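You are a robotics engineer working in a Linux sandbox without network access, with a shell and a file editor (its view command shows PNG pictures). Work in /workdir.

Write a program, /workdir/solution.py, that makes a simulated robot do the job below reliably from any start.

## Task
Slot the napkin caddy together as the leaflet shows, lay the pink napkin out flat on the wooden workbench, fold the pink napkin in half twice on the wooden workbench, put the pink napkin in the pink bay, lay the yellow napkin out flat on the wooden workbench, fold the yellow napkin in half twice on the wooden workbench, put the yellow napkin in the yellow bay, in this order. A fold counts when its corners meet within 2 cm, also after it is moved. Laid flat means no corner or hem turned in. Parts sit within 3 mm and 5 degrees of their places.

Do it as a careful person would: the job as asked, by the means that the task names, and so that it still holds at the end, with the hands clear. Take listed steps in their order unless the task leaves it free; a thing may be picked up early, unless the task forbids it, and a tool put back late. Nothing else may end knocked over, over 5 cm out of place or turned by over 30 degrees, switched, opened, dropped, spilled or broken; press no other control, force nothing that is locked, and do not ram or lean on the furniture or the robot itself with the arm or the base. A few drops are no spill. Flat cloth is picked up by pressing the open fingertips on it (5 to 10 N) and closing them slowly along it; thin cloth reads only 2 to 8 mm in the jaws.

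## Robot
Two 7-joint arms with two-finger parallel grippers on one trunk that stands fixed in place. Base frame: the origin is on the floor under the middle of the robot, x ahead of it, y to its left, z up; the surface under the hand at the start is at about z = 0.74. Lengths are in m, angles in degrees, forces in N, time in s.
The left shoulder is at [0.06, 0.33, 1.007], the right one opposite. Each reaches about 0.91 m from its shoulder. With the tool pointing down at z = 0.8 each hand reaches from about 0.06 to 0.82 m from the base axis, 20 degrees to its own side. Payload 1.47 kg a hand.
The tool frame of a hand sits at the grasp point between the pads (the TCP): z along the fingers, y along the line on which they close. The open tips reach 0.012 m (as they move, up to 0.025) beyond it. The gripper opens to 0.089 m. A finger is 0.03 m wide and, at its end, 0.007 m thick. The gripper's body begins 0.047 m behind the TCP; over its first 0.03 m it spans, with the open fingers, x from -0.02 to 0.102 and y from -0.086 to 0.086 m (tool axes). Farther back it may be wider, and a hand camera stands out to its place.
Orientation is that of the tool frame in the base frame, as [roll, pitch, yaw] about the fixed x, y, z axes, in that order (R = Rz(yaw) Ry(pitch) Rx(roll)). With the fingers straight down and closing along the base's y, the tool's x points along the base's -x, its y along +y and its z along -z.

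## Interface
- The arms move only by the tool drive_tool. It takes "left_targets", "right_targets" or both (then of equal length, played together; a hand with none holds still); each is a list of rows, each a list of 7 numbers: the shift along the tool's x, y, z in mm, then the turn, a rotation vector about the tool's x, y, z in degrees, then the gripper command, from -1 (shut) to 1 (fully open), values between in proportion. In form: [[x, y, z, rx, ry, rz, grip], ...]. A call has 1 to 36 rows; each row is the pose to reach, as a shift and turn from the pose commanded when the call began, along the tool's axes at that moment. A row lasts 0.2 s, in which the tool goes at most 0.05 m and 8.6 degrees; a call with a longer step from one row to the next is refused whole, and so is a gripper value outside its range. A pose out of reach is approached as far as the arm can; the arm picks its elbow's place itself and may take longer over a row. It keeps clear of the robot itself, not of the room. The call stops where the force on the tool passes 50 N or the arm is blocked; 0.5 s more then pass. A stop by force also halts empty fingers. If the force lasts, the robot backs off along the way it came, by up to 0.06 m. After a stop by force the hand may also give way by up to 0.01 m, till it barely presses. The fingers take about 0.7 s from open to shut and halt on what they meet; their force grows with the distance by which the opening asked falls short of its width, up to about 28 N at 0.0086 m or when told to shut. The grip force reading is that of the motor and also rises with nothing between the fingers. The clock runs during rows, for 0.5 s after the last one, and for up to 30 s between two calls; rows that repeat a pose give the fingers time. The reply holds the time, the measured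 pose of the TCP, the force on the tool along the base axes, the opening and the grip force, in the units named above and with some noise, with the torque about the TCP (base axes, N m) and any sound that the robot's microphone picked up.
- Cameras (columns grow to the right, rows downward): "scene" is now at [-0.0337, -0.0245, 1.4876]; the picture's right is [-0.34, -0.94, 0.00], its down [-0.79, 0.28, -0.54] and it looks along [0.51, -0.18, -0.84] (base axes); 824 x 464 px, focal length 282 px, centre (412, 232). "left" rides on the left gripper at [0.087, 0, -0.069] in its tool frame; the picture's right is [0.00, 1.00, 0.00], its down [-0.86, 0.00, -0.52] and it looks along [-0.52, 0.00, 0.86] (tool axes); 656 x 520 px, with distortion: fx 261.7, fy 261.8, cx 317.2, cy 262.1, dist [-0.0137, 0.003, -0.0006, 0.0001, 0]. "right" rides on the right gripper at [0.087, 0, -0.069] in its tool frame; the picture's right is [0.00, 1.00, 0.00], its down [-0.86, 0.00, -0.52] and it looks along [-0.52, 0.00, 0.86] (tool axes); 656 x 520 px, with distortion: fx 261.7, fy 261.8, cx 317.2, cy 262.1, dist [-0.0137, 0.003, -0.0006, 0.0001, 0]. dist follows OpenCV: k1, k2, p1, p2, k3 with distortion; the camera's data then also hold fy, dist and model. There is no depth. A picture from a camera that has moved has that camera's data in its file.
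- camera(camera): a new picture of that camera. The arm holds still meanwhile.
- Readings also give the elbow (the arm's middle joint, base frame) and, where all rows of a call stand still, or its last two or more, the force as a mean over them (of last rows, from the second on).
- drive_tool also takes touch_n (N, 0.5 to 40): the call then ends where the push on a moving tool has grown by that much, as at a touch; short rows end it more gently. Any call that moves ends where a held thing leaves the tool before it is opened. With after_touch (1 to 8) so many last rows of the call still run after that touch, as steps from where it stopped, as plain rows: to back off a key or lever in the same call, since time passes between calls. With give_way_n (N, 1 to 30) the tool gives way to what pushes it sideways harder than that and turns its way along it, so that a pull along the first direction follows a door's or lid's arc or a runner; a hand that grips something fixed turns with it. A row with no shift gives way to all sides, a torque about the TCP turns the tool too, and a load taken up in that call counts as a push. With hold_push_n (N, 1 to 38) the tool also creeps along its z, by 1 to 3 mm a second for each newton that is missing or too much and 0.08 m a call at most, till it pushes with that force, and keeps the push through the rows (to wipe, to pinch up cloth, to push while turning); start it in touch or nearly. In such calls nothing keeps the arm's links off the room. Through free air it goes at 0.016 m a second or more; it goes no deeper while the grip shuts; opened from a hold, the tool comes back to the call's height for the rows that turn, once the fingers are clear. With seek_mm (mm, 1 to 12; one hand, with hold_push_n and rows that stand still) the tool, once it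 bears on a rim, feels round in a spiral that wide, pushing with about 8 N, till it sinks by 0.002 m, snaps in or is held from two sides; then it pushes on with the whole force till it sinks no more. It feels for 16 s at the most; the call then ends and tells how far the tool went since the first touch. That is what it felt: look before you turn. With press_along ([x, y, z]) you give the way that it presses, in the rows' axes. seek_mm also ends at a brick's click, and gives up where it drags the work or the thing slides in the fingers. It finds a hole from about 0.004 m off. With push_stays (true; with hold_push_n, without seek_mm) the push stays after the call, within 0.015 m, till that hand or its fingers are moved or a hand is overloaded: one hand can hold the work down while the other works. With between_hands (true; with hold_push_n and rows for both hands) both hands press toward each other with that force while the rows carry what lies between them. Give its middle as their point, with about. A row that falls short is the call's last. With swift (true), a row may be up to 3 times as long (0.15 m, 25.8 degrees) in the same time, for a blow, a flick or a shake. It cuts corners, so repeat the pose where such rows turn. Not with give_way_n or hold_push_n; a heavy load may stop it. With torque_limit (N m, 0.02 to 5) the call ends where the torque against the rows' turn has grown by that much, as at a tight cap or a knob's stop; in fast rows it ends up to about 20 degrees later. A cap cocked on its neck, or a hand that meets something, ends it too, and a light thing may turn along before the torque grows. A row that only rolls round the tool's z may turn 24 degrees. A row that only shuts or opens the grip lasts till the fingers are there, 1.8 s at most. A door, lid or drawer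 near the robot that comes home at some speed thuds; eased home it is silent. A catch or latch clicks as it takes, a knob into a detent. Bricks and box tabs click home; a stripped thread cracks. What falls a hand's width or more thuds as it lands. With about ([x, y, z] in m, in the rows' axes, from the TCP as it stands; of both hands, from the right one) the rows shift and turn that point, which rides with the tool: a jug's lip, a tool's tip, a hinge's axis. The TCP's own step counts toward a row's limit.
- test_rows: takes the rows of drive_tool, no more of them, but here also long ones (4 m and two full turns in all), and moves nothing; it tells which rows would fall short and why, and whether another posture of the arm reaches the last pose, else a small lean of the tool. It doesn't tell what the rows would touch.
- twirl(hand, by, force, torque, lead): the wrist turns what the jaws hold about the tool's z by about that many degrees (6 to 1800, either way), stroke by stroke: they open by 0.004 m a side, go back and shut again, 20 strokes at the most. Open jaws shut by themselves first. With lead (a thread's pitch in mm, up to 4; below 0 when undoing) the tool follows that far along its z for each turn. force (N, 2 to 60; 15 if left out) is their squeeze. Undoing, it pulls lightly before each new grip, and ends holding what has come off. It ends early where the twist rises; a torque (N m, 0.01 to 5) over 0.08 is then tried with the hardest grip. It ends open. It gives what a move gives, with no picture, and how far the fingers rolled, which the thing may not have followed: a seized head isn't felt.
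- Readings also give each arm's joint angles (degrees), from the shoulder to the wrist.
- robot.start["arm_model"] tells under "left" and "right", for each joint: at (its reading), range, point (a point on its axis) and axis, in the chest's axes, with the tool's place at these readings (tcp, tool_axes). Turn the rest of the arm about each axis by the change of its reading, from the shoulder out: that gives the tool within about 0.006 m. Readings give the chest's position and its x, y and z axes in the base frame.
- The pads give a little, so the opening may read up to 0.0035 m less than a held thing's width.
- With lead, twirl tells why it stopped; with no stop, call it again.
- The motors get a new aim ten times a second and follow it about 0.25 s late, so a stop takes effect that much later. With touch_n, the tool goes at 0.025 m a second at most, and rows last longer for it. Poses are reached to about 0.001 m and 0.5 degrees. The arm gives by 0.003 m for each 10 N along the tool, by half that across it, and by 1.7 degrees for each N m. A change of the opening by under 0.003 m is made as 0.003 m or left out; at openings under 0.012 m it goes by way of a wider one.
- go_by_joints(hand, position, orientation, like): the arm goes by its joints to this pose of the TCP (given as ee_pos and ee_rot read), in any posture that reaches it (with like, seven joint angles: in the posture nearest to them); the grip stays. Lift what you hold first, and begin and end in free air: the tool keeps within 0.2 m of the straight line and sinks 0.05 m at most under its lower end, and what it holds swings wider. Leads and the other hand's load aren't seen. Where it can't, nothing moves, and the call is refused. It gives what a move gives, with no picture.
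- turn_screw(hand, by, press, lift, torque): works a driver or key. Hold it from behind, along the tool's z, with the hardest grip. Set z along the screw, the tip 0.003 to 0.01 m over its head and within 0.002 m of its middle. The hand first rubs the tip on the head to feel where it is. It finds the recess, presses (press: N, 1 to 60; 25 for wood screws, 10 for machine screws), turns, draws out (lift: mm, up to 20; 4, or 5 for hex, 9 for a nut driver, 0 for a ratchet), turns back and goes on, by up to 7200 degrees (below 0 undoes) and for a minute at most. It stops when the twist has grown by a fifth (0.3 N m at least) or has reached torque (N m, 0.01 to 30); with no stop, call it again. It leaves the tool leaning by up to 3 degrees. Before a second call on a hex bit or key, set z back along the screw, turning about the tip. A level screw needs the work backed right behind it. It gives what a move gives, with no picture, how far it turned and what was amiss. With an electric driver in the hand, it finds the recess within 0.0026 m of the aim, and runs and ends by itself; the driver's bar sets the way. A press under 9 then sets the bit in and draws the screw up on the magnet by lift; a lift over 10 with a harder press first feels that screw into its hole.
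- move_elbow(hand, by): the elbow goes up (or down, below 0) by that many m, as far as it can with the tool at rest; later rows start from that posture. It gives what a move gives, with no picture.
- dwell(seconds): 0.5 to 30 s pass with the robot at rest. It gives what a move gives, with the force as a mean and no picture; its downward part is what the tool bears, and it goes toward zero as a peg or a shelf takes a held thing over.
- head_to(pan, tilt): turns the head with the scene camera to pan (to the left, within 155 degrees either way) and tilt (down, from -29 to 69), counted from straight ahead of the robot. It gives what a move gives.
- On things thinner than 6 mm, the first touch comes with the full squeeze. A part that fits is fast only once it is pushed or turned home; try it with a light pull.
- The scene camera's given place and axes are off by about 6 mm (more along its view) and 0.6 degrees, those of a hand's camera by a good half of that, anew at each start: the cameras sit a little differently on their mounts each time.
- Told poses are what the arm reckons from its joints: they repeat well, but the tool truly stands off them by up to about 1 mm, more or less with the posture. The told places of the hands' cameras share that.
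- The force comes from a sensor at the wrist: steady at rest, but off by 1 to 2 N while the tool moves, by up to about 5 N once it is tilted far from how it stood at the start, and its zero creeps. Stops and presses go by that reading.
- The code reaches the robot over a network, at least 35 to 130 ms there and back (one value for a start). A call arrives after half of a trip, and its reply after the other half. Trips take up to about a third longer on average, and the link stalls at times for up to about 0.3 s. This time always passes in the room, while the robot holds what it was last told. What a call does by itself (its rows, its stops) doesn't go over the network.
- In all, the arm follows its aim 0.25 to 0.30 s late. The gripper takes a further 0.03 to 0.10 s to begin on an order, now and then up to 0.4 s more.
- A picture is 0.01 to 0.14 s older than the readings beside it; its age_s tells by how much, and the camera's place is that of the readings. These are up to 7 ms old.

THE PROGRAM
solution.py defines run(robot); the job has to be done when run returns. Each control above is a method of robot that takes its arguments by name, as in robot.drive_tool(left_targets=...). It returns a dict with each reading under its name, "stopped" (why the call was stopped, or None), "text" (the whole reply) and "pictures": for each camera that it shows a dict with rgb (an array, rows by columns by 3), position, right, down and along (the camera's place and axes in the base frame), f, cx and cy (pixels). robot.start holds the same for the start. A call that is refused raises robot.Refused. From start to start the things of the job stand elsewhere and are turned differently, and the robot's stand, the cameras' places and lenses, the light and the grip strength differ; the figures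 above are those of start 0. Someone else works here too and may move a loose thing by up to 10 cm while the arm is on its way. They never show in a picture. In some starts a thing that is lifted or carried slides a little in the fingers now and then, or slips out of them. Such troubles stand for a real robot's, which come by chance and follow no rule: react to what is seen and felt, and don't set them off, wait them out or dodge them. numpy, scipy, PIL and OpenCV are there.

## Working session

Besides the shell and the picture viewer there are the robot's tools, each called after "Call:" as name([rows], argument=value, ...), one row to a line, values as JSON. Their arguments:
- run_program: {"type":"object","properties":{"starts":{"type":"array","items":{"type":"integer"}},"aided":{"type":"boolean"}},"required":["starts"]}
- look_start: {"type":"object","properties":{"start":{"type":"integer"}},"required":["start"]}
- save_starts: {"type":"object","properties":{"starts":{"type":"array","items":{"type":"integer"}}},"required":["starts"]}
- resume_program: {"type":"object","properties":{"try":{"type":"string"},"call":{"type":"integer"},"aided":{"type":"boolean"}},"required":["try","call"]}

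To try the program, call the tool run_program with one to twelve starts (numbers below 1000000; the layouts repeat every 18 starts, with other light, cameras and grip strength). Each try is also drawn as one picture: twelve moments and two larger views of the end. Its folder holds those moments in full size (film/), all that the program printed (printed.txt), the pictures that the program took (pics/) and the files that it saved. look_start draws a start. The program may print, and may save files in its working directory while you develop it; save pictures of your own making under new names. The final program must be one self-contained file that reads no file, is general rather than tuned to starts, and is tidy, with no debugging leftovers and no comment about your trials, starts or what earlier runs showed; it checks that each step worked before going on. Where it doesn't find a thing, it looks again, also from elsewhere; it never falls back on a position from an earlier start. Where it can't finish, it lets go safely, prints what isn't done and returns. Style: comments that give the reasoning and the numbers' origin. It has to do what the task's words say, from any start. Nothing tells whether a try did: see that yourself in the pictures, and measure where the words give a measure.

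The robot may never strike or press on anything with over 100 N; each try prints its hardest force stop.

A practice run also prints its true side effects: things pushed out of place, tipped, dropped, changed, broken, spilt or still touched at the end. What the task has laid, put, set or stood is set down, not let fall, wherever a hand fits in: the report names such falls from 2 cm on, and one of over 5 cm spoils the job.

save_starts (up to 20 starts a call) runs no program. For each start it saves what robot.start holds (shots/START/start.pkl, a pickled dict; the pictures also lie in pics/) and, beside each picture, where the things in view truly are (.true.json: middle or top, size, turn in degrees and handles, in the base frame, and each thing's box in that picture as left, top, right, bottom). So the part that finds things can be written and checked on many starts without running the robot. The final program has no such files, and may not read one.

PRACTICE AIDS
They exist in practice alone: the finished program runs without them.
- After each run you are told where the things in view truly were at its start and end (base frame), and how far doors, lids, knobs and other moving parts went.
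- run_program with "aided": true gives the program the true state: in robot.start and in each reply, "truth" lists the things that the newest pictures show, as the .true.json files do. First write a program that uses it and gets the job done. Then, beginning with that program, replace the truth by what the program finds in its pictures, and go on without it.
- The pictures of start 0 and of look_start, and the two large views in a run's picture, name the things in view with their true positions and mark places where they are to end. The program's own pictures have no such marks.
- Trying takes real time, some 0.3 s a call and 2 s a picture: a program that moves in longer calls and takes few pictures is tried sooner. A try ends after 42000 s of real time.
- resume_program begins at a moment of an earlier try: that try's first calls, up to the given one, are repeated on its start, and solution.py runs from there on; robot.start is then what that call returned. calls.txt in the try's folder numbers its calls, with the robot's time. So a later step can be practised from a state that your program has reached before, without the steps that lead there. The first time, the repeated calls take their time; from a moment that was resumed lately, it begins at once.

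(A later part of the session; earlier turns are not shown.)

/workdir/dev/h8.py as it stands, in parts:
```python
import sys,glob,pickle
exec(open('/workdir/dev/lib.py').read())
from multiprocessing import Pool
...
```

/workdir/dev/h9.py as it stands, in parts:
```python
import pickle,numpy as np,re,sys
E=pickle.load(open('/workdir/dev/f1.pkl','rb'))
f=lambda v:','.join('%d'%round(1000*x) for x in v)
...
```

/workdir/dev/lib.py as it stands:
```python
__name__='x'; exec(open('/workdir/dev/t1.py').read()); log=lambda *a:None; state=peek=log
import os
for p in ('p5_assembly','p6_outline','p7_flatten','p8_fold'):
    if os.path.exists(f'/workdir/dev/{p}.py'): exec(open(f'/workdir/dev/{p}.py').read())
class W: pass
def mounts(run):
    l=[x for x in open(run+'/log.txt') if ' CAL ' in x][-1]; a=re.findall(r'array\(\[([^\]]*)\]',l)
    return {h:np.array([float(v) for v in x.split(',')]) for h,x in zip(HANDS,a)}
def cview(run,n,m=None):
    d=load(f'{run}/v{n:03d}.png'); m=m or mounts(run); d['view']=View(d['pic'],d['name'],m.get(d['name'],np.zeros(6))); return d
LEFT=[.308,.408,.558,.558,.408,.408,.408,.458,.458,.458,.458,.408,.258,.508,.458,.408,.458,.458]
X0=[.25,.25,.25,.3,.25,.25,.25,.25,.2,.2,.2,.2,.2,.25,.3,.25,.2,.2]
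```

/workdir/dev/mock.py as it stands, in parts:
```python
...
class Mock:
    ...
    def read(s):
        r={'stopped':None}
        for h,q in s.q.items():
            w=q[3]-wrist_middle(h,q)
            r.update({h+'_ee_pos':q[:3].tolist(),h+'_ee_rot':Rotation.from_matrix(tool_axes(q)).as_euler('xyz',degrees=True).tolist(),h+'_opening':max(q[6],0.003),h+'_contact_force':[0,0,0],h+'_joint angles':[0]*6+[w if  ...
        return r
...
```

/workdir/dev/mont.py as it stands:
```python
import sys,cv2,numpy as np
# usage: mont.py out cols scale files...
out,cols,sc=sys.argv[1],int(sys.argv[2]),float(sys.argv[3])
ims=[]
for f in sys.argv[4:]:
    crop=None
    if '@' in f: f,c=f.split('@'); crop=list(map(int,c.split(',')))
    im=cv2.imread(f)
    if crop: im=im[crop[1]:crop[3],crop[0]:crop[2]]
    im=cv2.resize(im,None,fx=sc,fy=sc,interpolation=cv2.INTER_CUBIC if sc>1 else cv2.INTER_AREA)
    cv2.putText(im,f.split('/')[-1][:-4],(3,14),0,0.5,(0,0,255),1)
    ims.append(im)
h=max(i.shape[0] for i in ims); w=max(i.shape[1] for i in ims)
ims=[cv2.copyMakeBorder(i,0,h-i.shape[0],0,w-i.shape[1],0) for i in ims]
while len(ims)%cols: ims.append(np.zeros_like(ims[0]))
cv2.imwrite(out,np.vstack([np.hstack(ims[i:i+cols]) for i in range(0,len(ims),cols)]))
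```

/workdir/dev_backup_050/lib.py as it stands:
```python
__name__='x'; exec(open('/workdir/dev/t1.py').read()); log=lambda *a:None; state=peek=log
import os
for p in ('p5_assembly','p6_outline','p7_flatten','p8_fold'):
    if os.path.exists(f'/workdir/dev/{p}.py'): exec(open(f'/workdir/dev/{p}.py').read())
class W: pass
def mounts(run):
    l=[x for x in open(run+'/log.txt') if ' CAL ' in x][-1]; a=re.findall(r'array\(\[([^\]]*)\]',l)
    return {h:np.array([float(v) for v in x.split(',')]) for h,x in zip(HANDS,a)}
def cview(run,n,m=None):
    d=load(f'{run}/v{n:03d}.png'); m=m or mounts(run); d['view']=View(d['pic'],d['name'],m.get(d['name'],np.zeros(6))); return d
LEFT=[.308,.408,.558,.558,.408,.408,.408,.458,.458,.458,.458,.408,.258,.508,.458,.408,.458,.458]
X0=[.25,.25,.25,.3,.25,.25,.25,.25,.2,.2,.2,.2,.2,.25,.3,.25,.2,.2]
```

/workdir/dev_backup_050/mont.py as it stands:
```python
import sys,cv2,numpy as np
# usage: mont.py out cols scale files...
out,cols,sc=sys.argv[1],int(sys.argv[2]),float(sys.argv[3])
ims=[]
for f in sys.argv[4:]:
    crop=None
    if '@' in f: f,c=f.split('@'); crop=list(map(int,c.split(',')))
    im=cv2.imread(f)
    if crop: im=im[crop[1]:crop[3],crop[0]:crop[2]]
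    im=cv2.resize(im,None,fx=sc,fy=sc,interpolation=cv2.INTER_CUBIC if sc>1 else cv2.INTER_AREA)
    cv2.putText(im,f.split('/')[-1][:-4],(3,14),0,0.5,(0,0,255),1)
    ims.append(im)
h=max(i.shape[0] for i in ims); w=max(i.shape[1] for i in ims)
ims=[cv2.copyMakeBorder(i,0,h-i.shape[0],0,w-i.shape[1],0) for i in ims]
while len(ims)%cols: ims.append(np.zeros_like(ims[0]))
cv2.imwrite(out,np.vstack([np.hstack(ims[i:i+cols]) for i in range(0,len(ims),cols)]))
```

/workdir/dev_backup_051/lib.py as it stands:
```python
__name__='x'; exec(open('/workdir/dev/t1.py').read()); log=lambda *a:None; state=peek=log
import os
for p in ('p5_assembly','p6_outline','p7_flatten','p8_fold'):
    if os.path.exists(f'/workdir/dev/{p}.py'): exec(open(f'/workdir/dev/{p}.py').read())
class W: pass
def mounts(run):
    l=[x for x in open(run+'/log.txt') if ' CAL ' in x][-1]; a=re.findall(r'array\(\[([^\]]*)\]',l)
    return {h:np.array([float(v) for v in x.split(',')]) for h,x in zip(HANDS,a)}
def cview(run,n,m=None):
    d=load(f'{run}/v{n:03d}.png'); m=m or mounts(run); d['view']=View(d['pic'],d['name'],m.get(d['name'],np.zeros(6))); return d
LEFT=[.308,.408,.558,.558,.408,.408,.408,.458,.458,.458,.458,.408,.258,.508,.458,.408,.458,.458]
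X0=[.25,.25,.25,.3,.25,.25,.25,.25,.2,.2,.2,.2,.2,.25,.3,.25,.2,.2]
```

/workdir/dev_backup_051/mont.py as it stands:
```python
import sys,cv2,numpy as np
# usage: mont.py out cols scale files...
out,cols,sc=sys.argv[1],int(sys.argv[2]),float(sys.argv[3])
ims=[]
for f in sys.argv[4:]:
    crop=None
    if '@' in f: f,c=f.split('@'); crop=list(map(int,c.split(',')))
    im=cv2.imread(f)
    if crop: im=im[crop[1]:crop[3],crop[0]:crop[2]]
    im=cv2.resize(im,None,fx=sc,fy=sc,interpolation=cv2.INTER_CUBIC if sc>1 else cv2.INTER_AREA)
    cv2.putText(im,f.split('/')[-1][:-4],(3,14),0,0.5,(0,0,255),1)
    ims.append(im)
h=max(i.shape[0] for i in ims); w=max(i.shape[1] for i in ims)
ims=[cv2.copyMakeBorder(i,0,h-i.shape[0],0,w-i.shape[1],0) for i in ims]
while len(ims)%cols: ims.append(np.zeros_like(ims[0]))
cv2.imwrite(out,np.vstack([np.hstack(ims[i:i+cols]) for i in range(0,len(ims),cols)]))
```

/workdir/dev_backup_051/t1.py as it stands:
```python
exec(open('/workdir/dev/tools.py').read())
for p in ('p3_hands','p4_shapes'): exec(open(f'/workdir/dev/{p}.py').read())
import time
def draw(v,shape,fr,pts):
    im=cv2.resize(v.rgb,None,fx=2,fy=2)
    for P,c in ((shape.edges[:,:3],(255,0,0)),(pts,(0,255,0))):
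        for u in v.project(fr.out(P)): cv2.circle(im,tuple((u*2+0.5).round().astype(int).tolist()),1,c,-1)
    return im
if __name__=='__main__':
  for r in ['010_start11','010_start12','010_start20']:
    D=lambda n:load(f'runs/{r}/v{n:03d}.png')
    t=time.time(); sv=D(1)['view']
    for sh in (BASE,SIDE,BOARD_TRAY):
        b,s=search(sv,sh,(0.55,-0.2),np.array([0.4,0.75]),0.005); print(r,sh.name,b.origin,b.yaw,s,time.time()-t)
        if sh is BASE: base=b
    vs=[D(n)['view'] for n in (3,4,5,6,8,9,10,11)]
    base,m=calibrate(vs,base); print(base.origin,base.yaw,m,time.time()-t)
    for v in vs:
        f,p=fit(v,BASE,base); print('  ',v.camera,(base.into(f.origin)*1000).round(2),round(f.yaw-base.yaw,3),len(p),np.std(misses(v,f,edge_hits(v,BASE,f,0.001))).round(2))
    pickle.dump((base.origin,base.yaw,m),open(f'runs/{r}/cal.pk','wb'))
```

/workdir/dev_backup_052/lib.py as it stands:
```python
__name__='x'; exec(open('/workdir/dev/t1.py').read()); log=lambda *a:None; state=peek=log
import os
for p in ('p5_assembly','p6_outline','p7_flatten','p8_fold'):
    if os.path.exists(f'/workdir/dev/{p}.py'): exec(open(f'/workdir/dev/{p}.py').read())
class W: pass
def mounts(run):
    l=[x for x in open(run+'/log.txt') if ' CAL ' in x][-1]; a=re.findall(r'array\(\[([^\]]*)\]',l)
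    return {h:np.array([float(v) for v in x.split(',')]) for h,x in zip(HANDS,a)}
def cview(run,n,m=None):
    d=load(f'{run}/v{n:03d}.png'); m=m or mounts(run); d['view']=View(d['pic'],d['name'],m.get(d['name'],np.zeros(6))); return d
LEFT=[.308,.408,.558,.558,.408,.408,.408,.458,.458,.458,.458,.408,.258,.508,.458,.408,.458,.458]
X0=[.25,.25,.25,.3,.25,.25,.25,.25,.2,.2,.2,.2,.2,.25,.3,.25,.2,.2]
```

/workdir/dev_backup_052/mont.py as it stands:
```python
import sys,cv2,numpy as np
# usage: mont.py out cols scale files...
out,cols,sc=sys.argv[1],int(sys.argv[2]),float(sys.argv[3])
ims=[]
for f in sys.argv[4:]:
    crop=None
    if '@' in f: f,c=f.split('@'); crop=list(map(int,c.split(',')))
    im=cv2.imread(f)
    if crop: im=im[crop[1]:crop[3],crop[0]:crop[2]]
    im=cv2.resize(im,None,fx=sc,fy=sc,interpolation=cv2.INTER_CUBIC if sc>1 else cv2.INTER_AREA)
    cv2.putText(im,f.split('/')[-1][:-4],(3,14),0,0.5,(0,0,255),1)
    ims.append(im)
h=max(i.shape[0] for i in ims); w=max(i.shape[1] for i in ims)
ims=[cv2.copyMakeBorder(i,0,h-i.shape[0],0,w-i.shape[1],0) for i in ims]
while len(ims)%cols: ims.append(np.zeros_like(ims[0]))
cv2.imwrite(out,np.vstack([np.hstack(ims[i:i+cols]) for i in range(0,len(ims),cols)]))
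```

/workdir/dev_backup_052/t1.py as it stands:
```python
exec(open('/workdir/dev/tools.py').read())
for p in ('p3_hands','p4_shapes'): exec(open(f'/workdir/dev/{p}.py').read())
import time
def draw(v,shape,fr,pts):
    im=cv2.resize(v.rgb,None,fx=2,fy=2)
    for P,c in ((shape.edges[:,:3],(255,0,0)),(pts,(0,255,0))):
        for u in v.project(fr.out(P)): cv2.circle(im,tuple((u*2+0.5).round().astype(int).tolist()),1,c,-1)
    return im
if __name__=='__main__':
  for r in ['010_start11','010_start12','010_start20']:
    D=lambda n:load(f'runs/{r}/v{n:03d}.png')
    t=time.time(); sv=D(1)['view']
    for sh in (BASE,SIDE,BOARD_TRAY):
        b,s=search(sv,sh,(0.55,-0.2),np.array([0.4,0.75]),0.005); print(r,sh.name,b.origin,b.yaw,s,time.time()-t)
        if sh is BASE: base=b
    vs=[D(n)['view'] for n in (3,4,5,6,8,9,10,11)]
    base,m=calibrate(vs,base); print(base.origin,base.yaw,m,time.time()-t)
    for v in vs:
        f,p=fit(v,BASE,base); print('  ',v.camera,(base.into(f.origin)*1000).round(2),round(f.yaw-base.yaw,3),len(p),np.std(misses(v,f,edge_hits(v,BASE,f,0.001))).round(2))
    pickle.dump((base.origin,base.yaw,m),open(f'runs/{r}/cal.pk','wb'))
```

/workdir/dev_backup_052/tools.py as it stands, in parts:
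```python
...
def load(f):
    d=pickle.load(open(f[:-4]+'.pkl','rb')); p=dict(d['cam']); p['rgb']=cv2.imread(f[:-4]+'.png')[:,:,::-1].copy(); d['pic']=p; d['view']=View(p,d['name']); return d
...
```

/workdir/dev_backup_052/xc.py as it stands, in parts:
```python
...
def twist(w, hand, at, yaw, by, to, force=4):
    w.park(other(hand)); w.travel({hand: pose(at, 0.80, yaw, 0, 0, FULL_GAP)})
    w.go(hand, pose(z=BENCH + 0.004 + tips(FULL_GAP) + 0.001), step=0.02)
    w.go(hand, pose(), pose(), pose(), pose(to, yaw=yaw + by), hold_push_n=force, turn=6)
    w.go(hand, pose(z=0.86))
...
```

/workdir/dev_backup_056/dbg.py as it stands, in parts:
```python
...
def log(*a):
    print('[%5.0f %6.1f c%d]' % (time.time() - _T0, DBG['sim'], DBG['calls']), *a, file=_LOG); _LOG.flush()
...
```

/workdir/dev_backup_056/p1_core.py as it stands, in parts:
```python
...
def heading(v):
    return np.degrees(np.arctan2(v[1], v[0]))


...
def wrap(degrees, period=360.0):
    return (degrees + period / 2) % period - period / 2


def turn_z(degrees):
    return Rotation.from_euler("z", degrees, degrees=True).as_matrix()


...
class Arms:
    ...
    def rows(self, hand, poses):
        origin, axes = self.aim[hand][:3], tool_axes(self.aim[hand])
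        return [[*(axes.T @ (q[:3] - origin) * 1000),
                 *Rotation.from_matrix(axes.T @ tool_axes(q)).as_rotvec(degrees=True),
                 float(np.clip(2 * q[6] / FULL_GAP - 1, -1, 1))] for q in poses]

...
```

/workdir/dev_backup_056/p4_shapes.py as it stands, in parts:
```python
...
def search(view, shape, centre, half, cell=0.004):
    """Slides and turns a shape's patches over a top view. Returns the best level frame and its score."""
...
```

```bash
cd /workdir; cat > dev/h10.py <<'E'
import pickle,numpy as np,re,sys
exec(open('/workdir/dev/lib.py').read())
E=pickle.load(open('/workdir/dev/f1.pkl','rb')); rows=[]
for e in E:
    if 'f1' not in e or len(e['lips'])>1 or min(e['lips'][0])<13 or max(e['lips'][0])>18: continue
    txt=open(e['run']+'/log.txt').read(); t=txt[txt.index('pic v%03d'%e['flatpic']):]
    k=re.search(r'LIP .*',t)[0]; aside=float(k.split('aside')[1]) if 'aside' in k else 0
    r=re.search(r'RECT \[([^\]]*)\] (\S+)',t); yaw=float(r[2])
    A,B,C,D=e['flat'][:,:2]; 
    far,near,l,rr=[wrap(heading(v)-o) for v,o in ((A-B,90),(C-D,90),(A-C,0),(B-D,0))]
    shear=1000*(np.linalg.norm(A-D)-np.linalg.norm(B-C))/2**.5
    a,b,c,d=e['f1'][:,:2]; R=turn_z(heading(c-d)-90)[:2,:2]
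    ac,bd=(a-c)@R*1000,(b-d)@R*1000
    rows.append((shear,aside*1000,(bd-ac)[0]/2,(ac+bd)[1]/2,(ac+bd)[0]/2,yaw,far-yaw,near-yaw,l-yaw,rr-yaw,heading(c-d)-90-near,heading(a-b)-90-yaw,e['run'][5:8]+'_'+e['run'][-3:],e['flatpic']))
print('shear aside | twist side short | yaw far near l r | dnear  farnow')
for r in sorted(rows): print('%5.1f %5.1f | %5.1f %5.1f %5.1f | %4.1f %4.1f %4.1f %4.1f %4.1f | %4.1f %4.1f %s %d'%r)
E
python3 dev/h10.py
```

```text
shear aside | twist side short | yaw far near l r | dnear  farnow
 -8.0   0.0 |  -1.5  -3.9  -3.6 | -0.0  1.4  0.9 -0.5 -0.9 |  0.2  0.5 052_117 60
 -7.8   0.0 |   1.0 -12.2  -2.6 | -3.0 -0.8 -0.4 -3.3 -1.5 | -0.9 -0.8 052_119 56
 -7.0  -0.1 |  -2.0  -4.5  -2.1 | -0.7  0.7  2.1 -0.2 -0.2 | -0.7  0.5 056_134 86
 -6.5   0.0 |  -2.5  -3.0  -1.5 | -0.5  0.7  1.0 -0.7 -0.7 |  0.0 -0.2 052_109 65
 -6.5   3.0 |  -5.5   2.5  -3.5 | -1.4  0.9  0.3 -1.1 -0.6 |  1.1 -1.1 054_126 63
 -5.7   5.6 |  -5.0   1.5  -2.0 | -2.4  0.1 -0.4 -1.1 -1.8 |  2.1 -0.6 054_125 69
 -5.5   5.1 |  -6.0   1.0  -2.0 | -0.5 -0.4  0.5 -1.1 -1.3 |  0.5 -1.8 056_140 47
 -5.3   0.0 |  -1.5  -1.9  -2.6 |  1.9  0.8  0.1 -0.7 -0.7 | -0.0 -0.5 052_109 48
 -5.0  -0.3 |   0.0  -2.5   2.0 | -0.4  0.2  1.3  0.2 -1.0 | -0.9  0.4 054_127 53
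 -5.0  -0.1 |   1.0  -3.0  -1.0 | -0.1  1.2  0.1 -0.6 -0.4 | -0.5  0.1 054_120 54
 -4.5   0.9 |  -3.0  -1.0  -1.0 |  0.5  0.2  0.7 -0.0 -1.2 |  0.2 -0.5 054_120 70
 -4.5  -0.9 |  -0.0  -3.0  -2.0 |  0.5  0.2  0.9 -0.3 -0.7 | -0.7  0.2 054_120 44
 -4.0   2.4 |  -2.0   0.5  -3.0 |  0.2  0.5  0.0 -1.4  0.0 |  0.5 -0.4 054_125 57
 -3.9  -0.7 |   1.0  -2.0  -0.1 |  1.5 -0.6  1.5 -0.4 -0.6 | -0.7  1.2 054_123 44
 -3.6   0.0 |  17.2 -29.9 -17.0 | -0.7 -1.6  1.2 -0.9 -1.2 | -6.3  3.1 052_116 74
 -3.5   2.1 |  -1.0   0.0  -1.0 |  0.5 -0.0  0.2 -0.3 -1.2 |  0.2 -0.0 054_125 43
 -3.0  -1.5 |   0.0   1.0   0.0 | -0.6  0.8  0.6  0.4 -0.3 |  0.0  0.6 054_129 63
 -2.8   0.0 |   0.6  -0.0   0.5 |  2.9 -0.2  0.5 -0.6 -0.4 |  0.5  1.2 052_110 51
 -2.7  -2.4 |   2.4  -1.0  -0.5 | -2.2  1.3  0.4 -0.4  0.8 | -0.9  0.6 054_127 72
 -2.1   1.9 |  -0.5  -1.5  -0.5 | -0.4 -0.1 -0.3 -0.5 -0.8 | -0.0 -0.5 054_130 71
 -1.8   0.0 |  -1.0  -2.9  -2.2 |  3.0 -0.2  0.9 -0.4  0.3 | -0.3  0.2 052_115 45
 -1.5  -2.8 |   1.1  -0.4  -1.0 |  3.3 -0.0  0.5  0.2 -0.5 | -0.3  0.7 054_131 55
 -1.0   0.0 |  -2.7  -6.5  -1.2 |  0.6 -0.8 -0.1 -0.8 -0.6 |  1.4 -0.1 052_118 43
 -1.0  -2.1 |   0.5  -1.0  -2.5 | -0.3  0.3  0.5 -0.2  0.5 | -0.7  0.1 056_140 69
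 -0.8  -3.6 |   1.5  -1.9  -1.6 |  2.6 -0.4  0.8  0.6 -0.5 | -0.7  0.8 054_128 43
 -0.5  -6.7 |   3.5  -2.5   2.5 |  0.7  0.7  0.7  0.9  0.2 | -0.7  1.6 054_129 50
 -0.5  -4.4 |   2.0  -2.5   1.0 |  0.9  0.7  0.5 -0.2  1.2 | -0.2  1.2 054_121 48
  0.0  -2.5 |   5.5  -5.0  -0.5 |  0.7 -0.0 -0.2  0.5 -0.7 | -0.7  1.6 056_136 89
  0.7   0.0 |  -0.5   3.5  -1.4 |  0.7  0.2  0.9  1.2  0.2 | -0.7 -0.0 052_113 49
  1.0  -1.8 |  -0.5   2.5  -1.5 |  0.0  0.5 -0.9  0.0  0.0 |  1.1  0.0 056_132 45
  1.1  -1.9 |   0.7  -4.3  -2.8 |  3.1 -0.1  0.1 -0.1  0.6 |  0.5  0.9 056_143 57
  1.4   0.0 |   2.0  -0.5  -4.0 | -0.2 -0.5 -0.7  0.4 -1.0 |  0.2  0.4 052_114 49
  1.4  -1.2 |   2.0  -0.5  -1.0 |  2.2 -0.8 -0.1 -0.1 -0.1 | -0.2  0.6 054_131 75
  1.5  -2.7 |   1.5  -1.0   1.5 |  0.3 -0.1 -0.3 -0.5  0.9 |  0.4  0.8 056_133 75
  2.0   0.0 |   0.5  -3.0  -3.5 |  0.8 -1.0 -0.3 -1.0  0.6 | -0.2 -0.3 052_111 46
  3.5  -6.4 |  13.8  -2.0   0.1 |  0.6  0.8 -0.8  0.3  1.2 | -1.6  4.1 056_135 75
  3.6  -0.8 |   2.5  -1.0  -2.5 |  1.6 -0.7 -0.7  0.3  0.0 |  0.0  0.4 056_132 67
  4.0  -8.2 |   9.4   0.0   1.5 | -0.8  0.6  0.3  1.3  1.5 | -0.9  3.9 056_139 79
  4.4   0.0 |  -0.2   6.7  -3.6 |  4.0 -0.1 -1.2  0.8 -0.2 |  0.9 -0.4 052_119 71
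  4.5  -9.3 |  13.9  -3.5  -0.9 |  0.2  0.7 -0.4  1.0  1.4 | -1.1  5.0 056_138 114
  4.5   0.0 |  -1.5   6.0  -2.5 | -0.7  0.2 -0.2  1.2  0.9 |  0.5 -0.4 052_111 64
  4.6  -5.4 | -15.7  17.5 -15.0 |  1.3  0.1 -0.6  0.1  1.5 |  6.3 -1.5 054_130 45
  4.6  -5.3 |   6.4   1.1  -1.4 |  5.2  1.0 -1.0  1.4  0.7 | -0.5  1.4 054_131 92
  5.0  -2.7 |   1.0  -3.5   0.1 |  0.2 -1.1 -0.4  0.3  0.5 | -0.9 -0.9 056_139 44
  5.3 -10.0 |   2.0  -0.9   1.1 | -3.5 -0.4  1.0  0.8  2.3 | -0.5  1.4 054_123 80
  6.1  -6.3 |   5.5  -1.9  -2.6 |  3.5  0.1 -0.6  1.0  1.4 | -0.4  1.5 054_120 90
  6.5   0.0 |   0.5   5.5  -3.5 |  0.3 -0.3 -0.5  2.0  0.2 |  0.0 -0.3 052_118 59
  7.0   0.0 |  -4.5  13.1  -6.2 | -0.4 -0.1 -0.3  1.8  1.1 |  1.9 -0.5 052_113 64
  7.0   0.0 |  -1.0   9.0  -0.1 | -1.2  0.7 -0.2  2.1  1.7 |  0.5 -0.2 052_115 60
  7.0   0.0 |   0.5   3.5   1.4 | -0.6 -1.0 -0.5  0.4  1.3 | -0.2 -0.5 052_110 73
  7.8  -6.5 |   4.1  -1.2   2.9 |  4.6 -1.2 -1.0  0.5  1.0 |  0.2  1.1 056_133 49
  8.1  -5.7 |   9.5  -3.5  -7.5 |  2.3 -0.7 -1.4  0.7  0.9 | -0.7  2.3 054_121 68
  8.1  -7.9 |   8.5  -5.5  -5.5 |  2.2 -1.1 -0.8  2.2 -0.3 | -1.2  1.9 056_138 90
  8.7   0.0 |   6.1  10.7   7.4 |  2.9  0.6 -1.0  1.8  1.9 |  0.5  2.4 052_112 58
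 10.6   0.0 |  -2.5   4.1  -3.4 |  0.2 -0.7 -0.7  1.0  2.6 |  1.6 -0.2 052_117 45
 11.0  -7.2 |   8.0  -5.5 -10.0 |  1.1 -0.9 -1.3  1.9  1.0 |  0.5  2.9 056_136 67
 11.9  -4.1 |   1.0   3.0  -2.0 |  0.3 -1.9 -2.1  1.1  0.4 |  2.1  0.4 056_134 63
 15.4  -3.6 |  -2.5   5.2  -3.2 |  2.9 -3.1 -1.3  0.4  2.4 |  2.3 -0.2 056_138 68
```

```bash
cd /workdir; cat dev/h6.py; python3 dev/h6.py runs/056_start13[345689] runs/056_start142 | cut -c1-1500
```

```text
import sys,re,ast,numpy as np
# per run: each open state as z of A/B/C/D and near-corner shortness, with the lays between
for r in sys.argv[1:]:
    out=[]; pic=0; pend=[]
    for l in open(r+'/log.txt'):
        if ' pic v' in l: pic=int(l.split('pic v')[1][:3])
        m=re.search(r'STATE seen area ([\d.]+).* d \[[^\]]*\] (\[\[.*\]\])',l)
        if m:
            c=np.array(ast.literal_eval(m.group(2)))*1000
            if float(m.group(1))>0.9:
                far=np.argsort(-c[:,0]); o=sorted(far[:2],key=lambda i:-c[i,1])+sorted(far[2:],key=lambda i:-c[i,1]); c=c[o]
                out+=pend; pend=[]; out.append('[%s]'%' '.join('%d'%round(z-740) for z in c[:,2]))
            else: pend=pend[-3:]
        elif '] TWO' in l: w=l.split('] TWO')[1].split(); pend.append(w[0][0]+'%+.0f'%float(w[-1]))
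        elif '] ONE' in l: pend.append('O')
        elif '] WIDTH' in l: pend[-1]+='(%s)'%','.join('%.0f'%(float(x)*1e4) for x in re.findall(r'-?\d\.\d+',l.split('WIDTH')[1])[1:])
        elif '] IRON' in l and (not pend or pend[-1]!='i'): pend.append('i')
        elif 'STATE FLAT' in l: out.append('OK\n     ')
    print(r[-3:],' '.join(out))
133 F-10(20,25) O S+2(20,15) F+46(25,20) [17 10 1 7] i [15 5 1 1] i [16 5 1 1] [16 5 1 1] F+0(20,25) [11 16 1 1] i [13 13 1 1] OK
      O S-20(20,20) F+6(20,25) [13 13 1 1] i [11 10 1 1] i [11 10 1 1] [11 10 1 1] F+0(25,20) [13 12 1 1] i [11 10 1 1] OK
     
134 S-16(24,24) O S+23(16,20) F+10(24,20) [1 13 1 1] [1 13 1 1] i [1 12 1 1] i [1 11 1 1] [1 11 1 1] [1 11 1 1] F+1(20,20) [13 11 13 1] [13 11 13 1] i [13 15 13 1] [13 15 13 1] i [12 14 15 1] OK
      O O F+23(20,20) [12 12 1 1] [12 12 1 1] i [11 10 1 1] OK
     
135 O S+79(19,30) F+44(19,19) F+31(19,15) [13 2 1 1] i [10 1 1 4] OK
      O F-7(19,19) [9 4 1 12] [10 4 1 12] i [5 2 1 7] [5 2 1 7] F-3(19,15) [13 1 1 5] i [8 1 1 6] [8 1 1 6] [8 1 1 6] F-0(19,19) [16 5 1 1] i [6 2 1 1] [6 2 1 1] F-1(19,15) [15 11 1 5] [15 11 1 6] i [8 6 1 5] [8 6 1 5] F+1(19,19) [11 8 1 1] i [13 6 1 1] OK
      O F-26(15,85) [2 6 4 13] i [1 2 1 10] [1 2 1 10] [1 2 1 10] [1 2 1 9] F-1(19,15) [9 1 2 8] i [7 1 2 5] [7 1 2 5] [7 1 2 5] F-1(19,19) [14 7 1 6] i [4 4 1 4] [4 4 1 4] F-3(19,15) [12 1 4 9] [12 1 4 8] i [12 1 4 7]
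136 S-11(24,29) S-1(24,40) F-6(19,19) F+3(19,16) [13 1 4 3] i [11 1 4 3] OK
      O F-1(29,24) F-7(19,19) [12 12 8 6] i [9 11 6 5] OK
      F+50(19,19) O F+21(19,24) S-6(19,19) [1 1 22 11] F+0(16,103) [1 3 14 14] [1 2 13 14] i [1 1 9 7] i [1 1 8 7] [1 1 8 7] F-1(16,19) [2 8 9 7] i [1 4 8 7] [1 4 8 7] [1 4 9 7] F+3(96,92) [9 7 1 4] i [4 1 1 4] [4 1 1 4] F+1(19,19) F+4(19,19) [12 11 1 9] i [10 5 1 5] OK
     
138 O S+4(20,20) F+6(17,20) [3 16 11 1] [3 12 11 1] [3 12 11 1] [3 12 11 1] [3 12 11 1] [3 12 11 1] F-3(17,20) [1 13 1 2] [1 13 1 3] i [1 11 1 2] OK
      S+0(23,20) F-5(20,12) F-2(20,20) i [6 17 9 1] OK
      O S+41(17,23) F-67(20,20) [12 11 1 8] i [11 13 1 7] OK
      O S+27(20,20) F-1(72,17) [15 1 13 13] i [11 0 12 11] i [11 0 12 10] [11 0 12 10] [11 1 12 11] F+0(17,17) [1 2 1 7] i [1 1 1 11] [1 1 1 11] [1 1 1 11] F+5(20,20) [12 4 5 9] i [12 1 5 9] [12 1 5 9] F-1(17,17) [1 1 1 9] i [1 1 1 10] [1 1 1 10] [1 1 1 10] F+1(20,20) [11 7 2 1] i [12 3 2 1] OK
     
139 O S-14(20,23) F+40(20,68) F+6(16,20) [1 12 1 1] i [1 11 1 3] OK
      O O O S-37(20,20) [1 1 3 10] F+0(20,20) [13 9 15 18] i [8 1 18 17] [8 1 18 17] F+2(16,20) [1 1 1 6] i [1 1 1 6] i [1 1 1 6] [1 1 1 6] F-0(20,20) [13 6 10 8] i [7 1 10 10] OK
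     
142 O O F-7(29,19) F-51(29,19) [1 16 4 17] [1 16 4 17] [1 16 4 15] i [1 14 3 6] i [1 13 2 5] [1 13 2 5] [1 13 2 5] F-2(19,16) [13 4 9 1] i [11 4 9 1] OK
      S-4(24,89) O S-51(24,19) F+2(24,19) [1 11 1 11] [1 10 1 10] i [1 12 1 5] i [1 12 1 8] [1 12 1 8] F+1(16,16) [11 2 11 1] i [14 3 5 1] [14 3 5 1] [14 3 6 1] F-0(19,19) [5 12 1 1] [5 12 1 1] i [1 12 1 1] OK
     
```

```bash
cd /workdir; python3 dev/h6.py runs/05[0-4]_start* 2>/dev/null | tr -d '\n' | sed -E 's/(\[[-0-9 ]+\]) (\1 ?)+/\1 /g' | grep -oE "\[[-0-9 ]+\] [FS][-+](6[0-9]|[7-9][0-9]|1[0-9][0-9])(\([0-9,]*\))? \[[-0-9 ]+\]( i \[[-0-9 ]+\])*( OK)?"
```

```text
[11 1 1 1] F+92(19,24) [13 10 8 1]
[8 9 5 12] F+96(20,72) [9 15 2 1] i [4 9 2 1] OK
[12 17 6 1] F+96(15,24) [2 9 1 1]
[1 1 1 1] S+91(20,68) [1 1 1 1]
[1 1 1 1] F+91(20,20) [13 8 12 12]
[16 1 11 13] S+93(15,20) [24 19 13 1]
[6 21 1 16] F+90(20,15) [1 1 13 3]
[1 1 12 1] S+89(20,20) [16 11 1 1]
[1 5 2 6] S+86(20,20) [1 1 7 1]
[13 7 1 14] F-88(19,23) [12 11 8 1]
[13 10 7 3] F+91(23,21) [12 11 1 1] i [11 7 1 1] OK
[7 10 6 8] S-93(21,21) [2 18 4 5]
[5 1 8 9] S+90(21,21) [11 6 9 1]
[8 7 1 1] S+93(21,21) [1 1 1 5]
```

```bash
cd /workdir; cat dev/exp10.py dev/bf.sh; cat dev/p1_core.py
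```

```text
def run(robot):
    robot=Spy(robot); w=Worker(robot); chance=np.random.default_rng(0)
    try:
        calibrate_cameras(w)
        for colour in COLOURS:
            DBG['colour']=colour; space=survey(w)
            if colour=='pink': clear_space(w,'yellow',space)
            for attempt in range(TRIES):
                try:
                    sq=lay_flat(w,colour,space,chance); state(colour,'FLAT')
                    st=first_fold(w,colour,space,sq); state(colour,'FOLD1')
                    sq=second_fold(w,colour,space,st); state(colour,'FOLD2')
                    put_in_bay(w,colour,space,sq); find_caddy(w); state(colour,'INBAY'); break
                except Spoilt as e: log('SPOILT',e); print('SPOILT',e)
    except Failed as e: print('FAILED',e); log('FAILED',e)
COLOURS=['pink']; TRIES=1
#!/bin/sh
# bf.sh exp.py : dev build of everything
cd /workdir; dev/build.sh p1_core.py p2_camera.py p3_hands.py p4_shapes.py p5_assembly.py p6_outline.py p7_flatten.py p8_fold.py p9_run.py dbg.py "$@"
import itertools

import cv2
import numpy as np
from scipy import ndimage
from scipy.optimize import least_squares
from scipy.spatial import cKDTree
from scipy.spatial.transform import Rotation

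HANDS = ("left", "right")
SHOULDER = {"left": np.array([0.06, 0.33]), "right": np.array([0.06, -0.33])}
FULL_GAP = 0.089                            # the gripper's widest opening
TIP_REACH = 0.025                           # beyond the TCP, at all openings up to 0.04
CAMERA_IN_TOOL = np.array([0.087, 0.0, -0.069])
FINGERS_DOWN = np.diag([-1.0, 1.0, -1.0])   # tool axes at yaw 0: the camera is on the robot's side
KEEP = np.nan                               # in a pose: leave this number as it is


class Failed(Exception):
    """A step that could not be done; the message says which."""


def unit(v):
    return np.asarray(v, float) / max(np.linalg.norm(v), 1e-12)


def heading(v):
    return np.degrees(np.arctan2(v[1], v[0]))


def direction(degrees):
    return np.array([np.cos(np.radians(degrees)), np.sin(np.radians(degrees))])


def wrap(degrees, period=360.0):
    return (degrees + period / 2) % period - period / 2


def turn_z(degrees):
    return Rotation.from_euler("z", degrees, degrees=True).as_matrix()


def pose(xy=(KEEP, KEEP), z=KEEP, yaw=KEEP, pitch=KEEP, roll=KEEP, gap=KEEP):
    """A hand's pose as 7 numbers. Yaw is not wrapped, so that it also tells the wrist's winding;
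    pitch leans the fingers to the camera's side, roll along the closing line; gap 0 is shut."""
    return np.array([xy[0], xy[1], z, yaw, pitch, roll, gap], float)


def tool_axes(q):
    return Rotation.from_euler("ZYX", [q[3], q[4], -q[5]], degrees=True).as_matrix() @ FINGERS_DOWN


def wrist_middle(hand, xy):
    """The yaw at which the last joint is in the middle of its range: camera away from the shoulder."""
    return heading(np.asarray(xy[:2]) - SHOULDER[hand]) + (180.0 if hand == "left" else -180.0)


class Arms:
    """Moves the hands through poses in the base frame and keeps the newest readings."""

    def __init__(self, robot):
        self.robot = robot
        self.reading = robot.start if "left_ee_pos" in robot.start else robot.dwell(seconds=0.5)
        self.gap = {h: self.opening(h) * (self.opening(h) > 0.012) for h in HANDS}
        self.aim = {h: self.at(h) for h in HANDS}

    def opening(self, hand):
        return self.reading[hand + "_opening"]

    def force(self, hand):
        return np.array(self.reading.get(hand + "_mean force", self.reading[hand + "_contact_force"]))

    def push(self, hands, newtons):
        """What hands that are in free air now will read when they press down so hard: the zero creeps by up to 3 N."""
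        return newtons + float(np.clip(np.mean([self.force(h)[2] for h in hands]), 1 - newtons, 4))

    def torque(self, hand):
        return np.array(self.reading[hand + "_ft_torque"])

    def axes(self, hand):
        return Rotation.from_euler("xyz", self.reading[hand + "_ee_rot"], degrees=True).as_matrix()

    def at(self, hand):
        """The measured pose, with the yaw unwrapped by the last joint's angle."""
        place = np.array(self.reading[hand + "_ee_pos"])
        yaw, pitch, roll = Rotation.from_matrix(self.axes(hand) @ FINGERS_DOWN).as_euler("ZYX", degrees=True)
        wrist = self.reading[hand + "_joint angles"][6]
        near = wrist_middle(hand, place) + (wrist if hand == "left" else -wrist)
        return pose(place, place[2], near + wrap(yaw - near), pitch, -roll, self.gap[hand])

    def arrived(self, hand, planned=None):
        """Keeps track of the commanded pose, from which rows count. The tool lands up to 0.5 mm and
        0.25 degrees beside it, anew each time, so the readings only correct it by a third."""
        self.aim[hand] = self.at(hand)
        if planned is not None:
            off = self.aim[hand] - planned
            if np.abs(off[:3]).max() < 0.0015 and np.abs(off[3:6]).max() < 0.7:
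                self.aim[hand] = planned + off / 3

    def rows(self, hand, poses):
        origin, axes = self.aim[hand][:3], tool_axes(self.aim[hand])
        return [[*(axes.T @ (q[:3] - origin) * 1000),
                 *Rotation.from_matrix(axes.T @ tool_axes(q)).as_rotvec(degrees=True),
                 float(np.clip(2 * q[6] / FULL_GAP - 1, -1, 1))] for q in poses]

    def sample(self, paths, step, turn):
        """Cuts the hands' paths into rows that are played together. The gap changes at the
        start of a leg, since in-between openings under 12 mm make the fingers open again."""
        last = {h: self.aim[h] for h in paths}
        samples = {h: [] for h in paths}
        for leg in zip(*paths.values()):
            goal = {h: np.where(np.isnan(q), last[h], q) for h, q in zip(paths, leg)}
            change = [goal[h] - last[h] for h in paths]
            count = max(max(np.linalg.norm(d[:3]) / step, np.linalg.norm(d[3:6]) / turn) for d in change)
            count = max(1, int(np.ceil(count - 1e-6)))
            for h in paths:
                part = np.linspace(last[h], goal[h], count + 1)[1:]
                part[:, 6] = goal[h][6]
                samples[h].extend(part)
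            last = goal
        return samples

    def move(self, paths, step=0.04, turn=7.0, again=True, **options):
        """Plays {hand: [poses]}; step and turn are per row of 0.2 s. Returns why it stopped, or None."""
        rest = paths
        while all(rest.values()):
            # A call has 36 rows. The rest is cut anew, since a hand may have fallen short.
            samples = self.sample(rest, step, turn)
            part, rest = {h: samples[h][:36] for h in paths}, {h: samples[h][36:] for h in paths}
            self.reading = self.robot.drive_tool(**{h + "_targets": self.rows(h, part[h]) for h in paths}, **options)
            for h in paths:
                self.gap[h] = part[h][-1][6]
                self.arrived(h, None if self.reading["stopped"] else part[h][-1])
            if self.reading["stopped"]:
                return self.reading["stopped"]
        # After a press the commanded pose lies some mm inside the work, so the next move falls short once.
        ends = {h: [samples[h][-1]] for h in paths}
        if again and not options and any(np.linalg.norm(self.aim[h][:3] - ends[h][0][:3]) > 0.003 for h in paths):
            return self.move(ends, again=False)
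        return None

    def go(self, hand, *poses, **options):
        return self.move({hand: poses}, **options)

    def shift(self, hand, by, **options):
        goal = self.aim[hand].copy()
        goal[:3] += by
        return self.go(hand, goal, **options)

    def still(self, gaps, **options):
        """Rows that stand still and only set the gaps: {hand: [gap, ...]}."""
        rows = {h + "_targets": [[0] * 6 + [float(np.clip(2 * g / FULL_GAP - 1, -1, 1))] for g in gaps[h]] for h in gaps}
        self.reading = self.robot.drive_tool(**rows, **options)
        for h in gaps:
            self.gap[h] = self.aim[h][6] = gaps[h][-1]
            self.arrived(h, None if options else self.aim[h])
        return self.reading["stopped"]

    def swing(self, hand, goal):
        """To a pose by the joints, elbow straight up. Rows alone let the elbow wander, and near the
        shoulder that can leave the first joint at its end."""
        mirror = 1 if hand == "right" else -1
        like = [mirror * heading(goal[:2] - SHOULDER[hand]), 20, 0, 100, 0, 70, mirror * (wrist_middle(hand, goal) - goal[3])]
        turn = Rotation.from_matrix(tool_axes(goal)).as_euler("xyz", degrees=True)
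        try:
            self.reading = self.robot.go_by_joints(hand=hand, position=goal[:3].tolist(), orientation=turn.tolist(), like=like)
            self.arrived(hand, np.append(goal[:6], self.gap[hand]))
        except self.robot.Refused:
            self.go(hand, goal)

    def rest(self, seconds=0.5):
        self.reading = self.robot.dwell(seconds=seconds)

    def picture(self, camera):
        return self.robot.camera(camera=camera)["pictures"][camera]
```

```bash
cd /workdir; awk '/pic v077/,/pic v080/' runs/056_start143/log.txt | grep -E "RECT|PAIR|WIDTH|PINCH|TWO" | cut -c1-200; echo; awk '/pic v046/,/pic v059/' runs/056_start138/log.txt | grep -E "DRAG|RECT|pic|STATE" | cut -c1-170 | head -30; grep SPACE runs/056_start138/log.txt | head -1; python3 dev/mont.py dev/v.png 3 0.8 runs/056_start138/v0{49,50,57}.png
```

```text
[ 4422 1291.3 c702] PAIR 2.2942303047751302 1
[ 4422 1291.3 c702] TWO FLIP {'left': (array([0.4403, 0.2377]), array([-0.6875,  0.7261]), np.float64(223.43606564749635)), 'right': (array([0.2832, 0.0986]), array([-0.6589,  0.7523]), np.float64(-13
[ 4464 1304.5 c709] PINCH 2 [0.0, 0.002]
[ 4521 1313.5 c715] PINCH 0 [0.002, 0.002]
[ 4559 1318.5 c717] WIDTH 0.2182 [0.002, 0.002]
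[ 4619 1335.3 c727] PAIR 2.4918255393563236 0
[ 4619 1335.3 c727] TWO STRAIGHT {'left': (array([0.465 , 0.2308]), array([0.9999, 0.012 ]), np.float64(270.6874121120652)), 'right': (array([0.4854, 0.0147]), array([0.9996, 0.0283]), np.float64(-268
[ 4668 1351.3 c734] PINCH 2 [0.0023, 0.002]
[ 4693 1355.2 c736] WIDTH 0.2186 [0.0023, 0.002]
[ 4753 1376.3 c746] PAIR 2.2219190129743702 0
[ 4753 1376.3 c746] TWO STRAIGHT {'left': (array([0.4655, 0.2288]), array([ 0.9981, -0.0615]), np.float64(266.47193790370244)), 'right': (array([0.456 , 0.0045]), array([ 0.9984, -0.0572]), np.float64
[ 4802 1391.6 c753] PINCH 2 [0.0023, 0.002]
[ 4829 1395.3 c755] WIDTH 0.2249 [0.0023, 0.002]

[ 1142  497.5 c295]    pic v046 left
[ 1142  497.5 c295] STATE seen area 0.850 open 0.84 top 0.772 d [251, 203, 245, 202, 320, 320] [[0.244, -0.172, 0.741], [0.29, 0.075, 0.751], [0.489, 0.034, 0.744], [0.44
[ 1151  502.0 c298]    pic v047 left
[ 1151  502.0 c298] STATE seen area 0.213 open 0.22 top 0.792 d [65, 182, 160, 93, 246, 45] [[0.608, 0.228, 0.753], [0.58, 0.17, 0.741], [0.482, 0.016, 0.741], [0.56, 0.1
[ 1157  506.5 c301]    pic v048 left
[ 1157  506.5 c301] STATE seen area 0.849 open 0.84 top 0.772 d [251, 203, 245, 202, 320, 320] [[0.244, -0.172, 0.741], [0.29, 0.075, 0.751], [0.489, 0.034, 0.744], [0.44
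[ 1157  506.5 c301] DRAG right [ 0.2633 -0.1595] [-0.0556 -0.0425]
[ 1208  533.6 c315]    pic v049 left
[ 1208  533.6 c315] STATE seen area 0.215 open 0.22 top 0.792 d [65, 182, 160, 93, 246, 45] [[0.608, 0.228, 0.753], [0.58, 0.17, 0.741], [0.482, 0.016, 0.741], [0.56, 0.1
[ 1216  538.2 c318]    pic v050 left
[ 1216  538.2 c318] STATE seen area 0.939 open 0.93 top 0.761 d [254, 242, 247, 208, 349, 322] [[0.213, -0.213, 0.741], [0.24, 0.04, 0.751], [0.481, 0.012, 0.743], [0.42,
[ 1216  538.2 c318] DRAG right [ 0.2298 -0.1978] [-0.056 -0.042]
[ 1273  564.6 c331]    pic v051 left
[ 1273  564.6 c331] STATE seen area 0.215 open 0.22 top 0.792 d [65, 182, 160, 93, 246, 45] [[0.608, 0.228, 0.753], [0.58, 0.17, 0.741], [0.482, 0.016, 0.741], [0.56, 0.1
[ 1279  567.8 c334]    pic v052 left
[ 1279  567.8 c334] STATE seen area 0.935 open 0.93 top 0.76 d [254, 245, 247, 206, 350, 322] [[0.214, -0.221, 0.741], [0.233, 0.033, 0.751], [0.477, 0.011, 0.743], [0.42
[ 1279  567.8 c334] DRAG right [ 0.2321 -0.2068] [-0.0561 -0.0419]
[ 1330  594.5 c348]    pic v053 left
[ 1330  594.5 c348] STATE seen area 0.215 open 0.22 top 0.792 d [65, 182, 160, 93, 246, 45] [[0.608, 0.228, 0.753], [0.58, 0.17, 0.741], [0.482, 0.016, 0.741], [0.56, 0.1
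[ 1335  597.9 c351]    pic v054 left
[ 1336  597.9 c351] STATE seen area 0.936 open 0.93 top 0.76 d [255, 244, 247, 205, 351, 321] [[0.215, -0.224, 0.741], [0.232, 0.031, 0.751], [0.476, 0.011, 0.743], [0.42
[ 1336  597.9 c351] DRAG right [ 0.2323 -0.2094] [-0.0561 -0.0419]
[ 1383  623.7 c364]    pic v055 left
[ 1383  623.7 c364] STATE seen area 0.215 open 0.22 top 0.792 d [65, 182, 160, 93, 246, 45] [[0.608, 0.228, 0.753], [0.58, 0.17, 0.741], [0.482, 0.016, 0.741], [0.56, 0.1
[ 1389  626.9 c367]    pic v056 left
[ 1389  626.9 c367] STATE seen area 0.936 open 0.93 top 0.76 d [254, 244, 247, 204, 350, 320] [[0.216, -0.224, 0.741], [0.232, 0.03, 0.751], [0.476, 0.011, 0.743], [0.42,
[ 1389  626.9 c367] DRAG right [ 0.2327 -0.2092] [-0.0561 -0.0419]
[ 1439  652.6 c380]    pic v057 left
[ 1439  652.6 c380] STATE seen area 0.215 open 0.22 top 0.792 d [65, 182, 160, 93, 246, 45] [[0.608, 0.228, 0.753], [0.58, 0.17, 0.741], [0.482, 0.016, 0.741], [0.56, 0.1
[ 1447  657.3 c383]    pic v058 left
[  638  341.1 c208] SPACE {'near': np.float64(0.199), 'end': np.float64(0.51), 'y': np.float64(-0.056425957298615353), 'left': np.float64(0.2605740661621094), 'other_napkin': inf, 'release': np.float64(0.4395), 'middle': array([ 0.3468, -0.0564])}
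```

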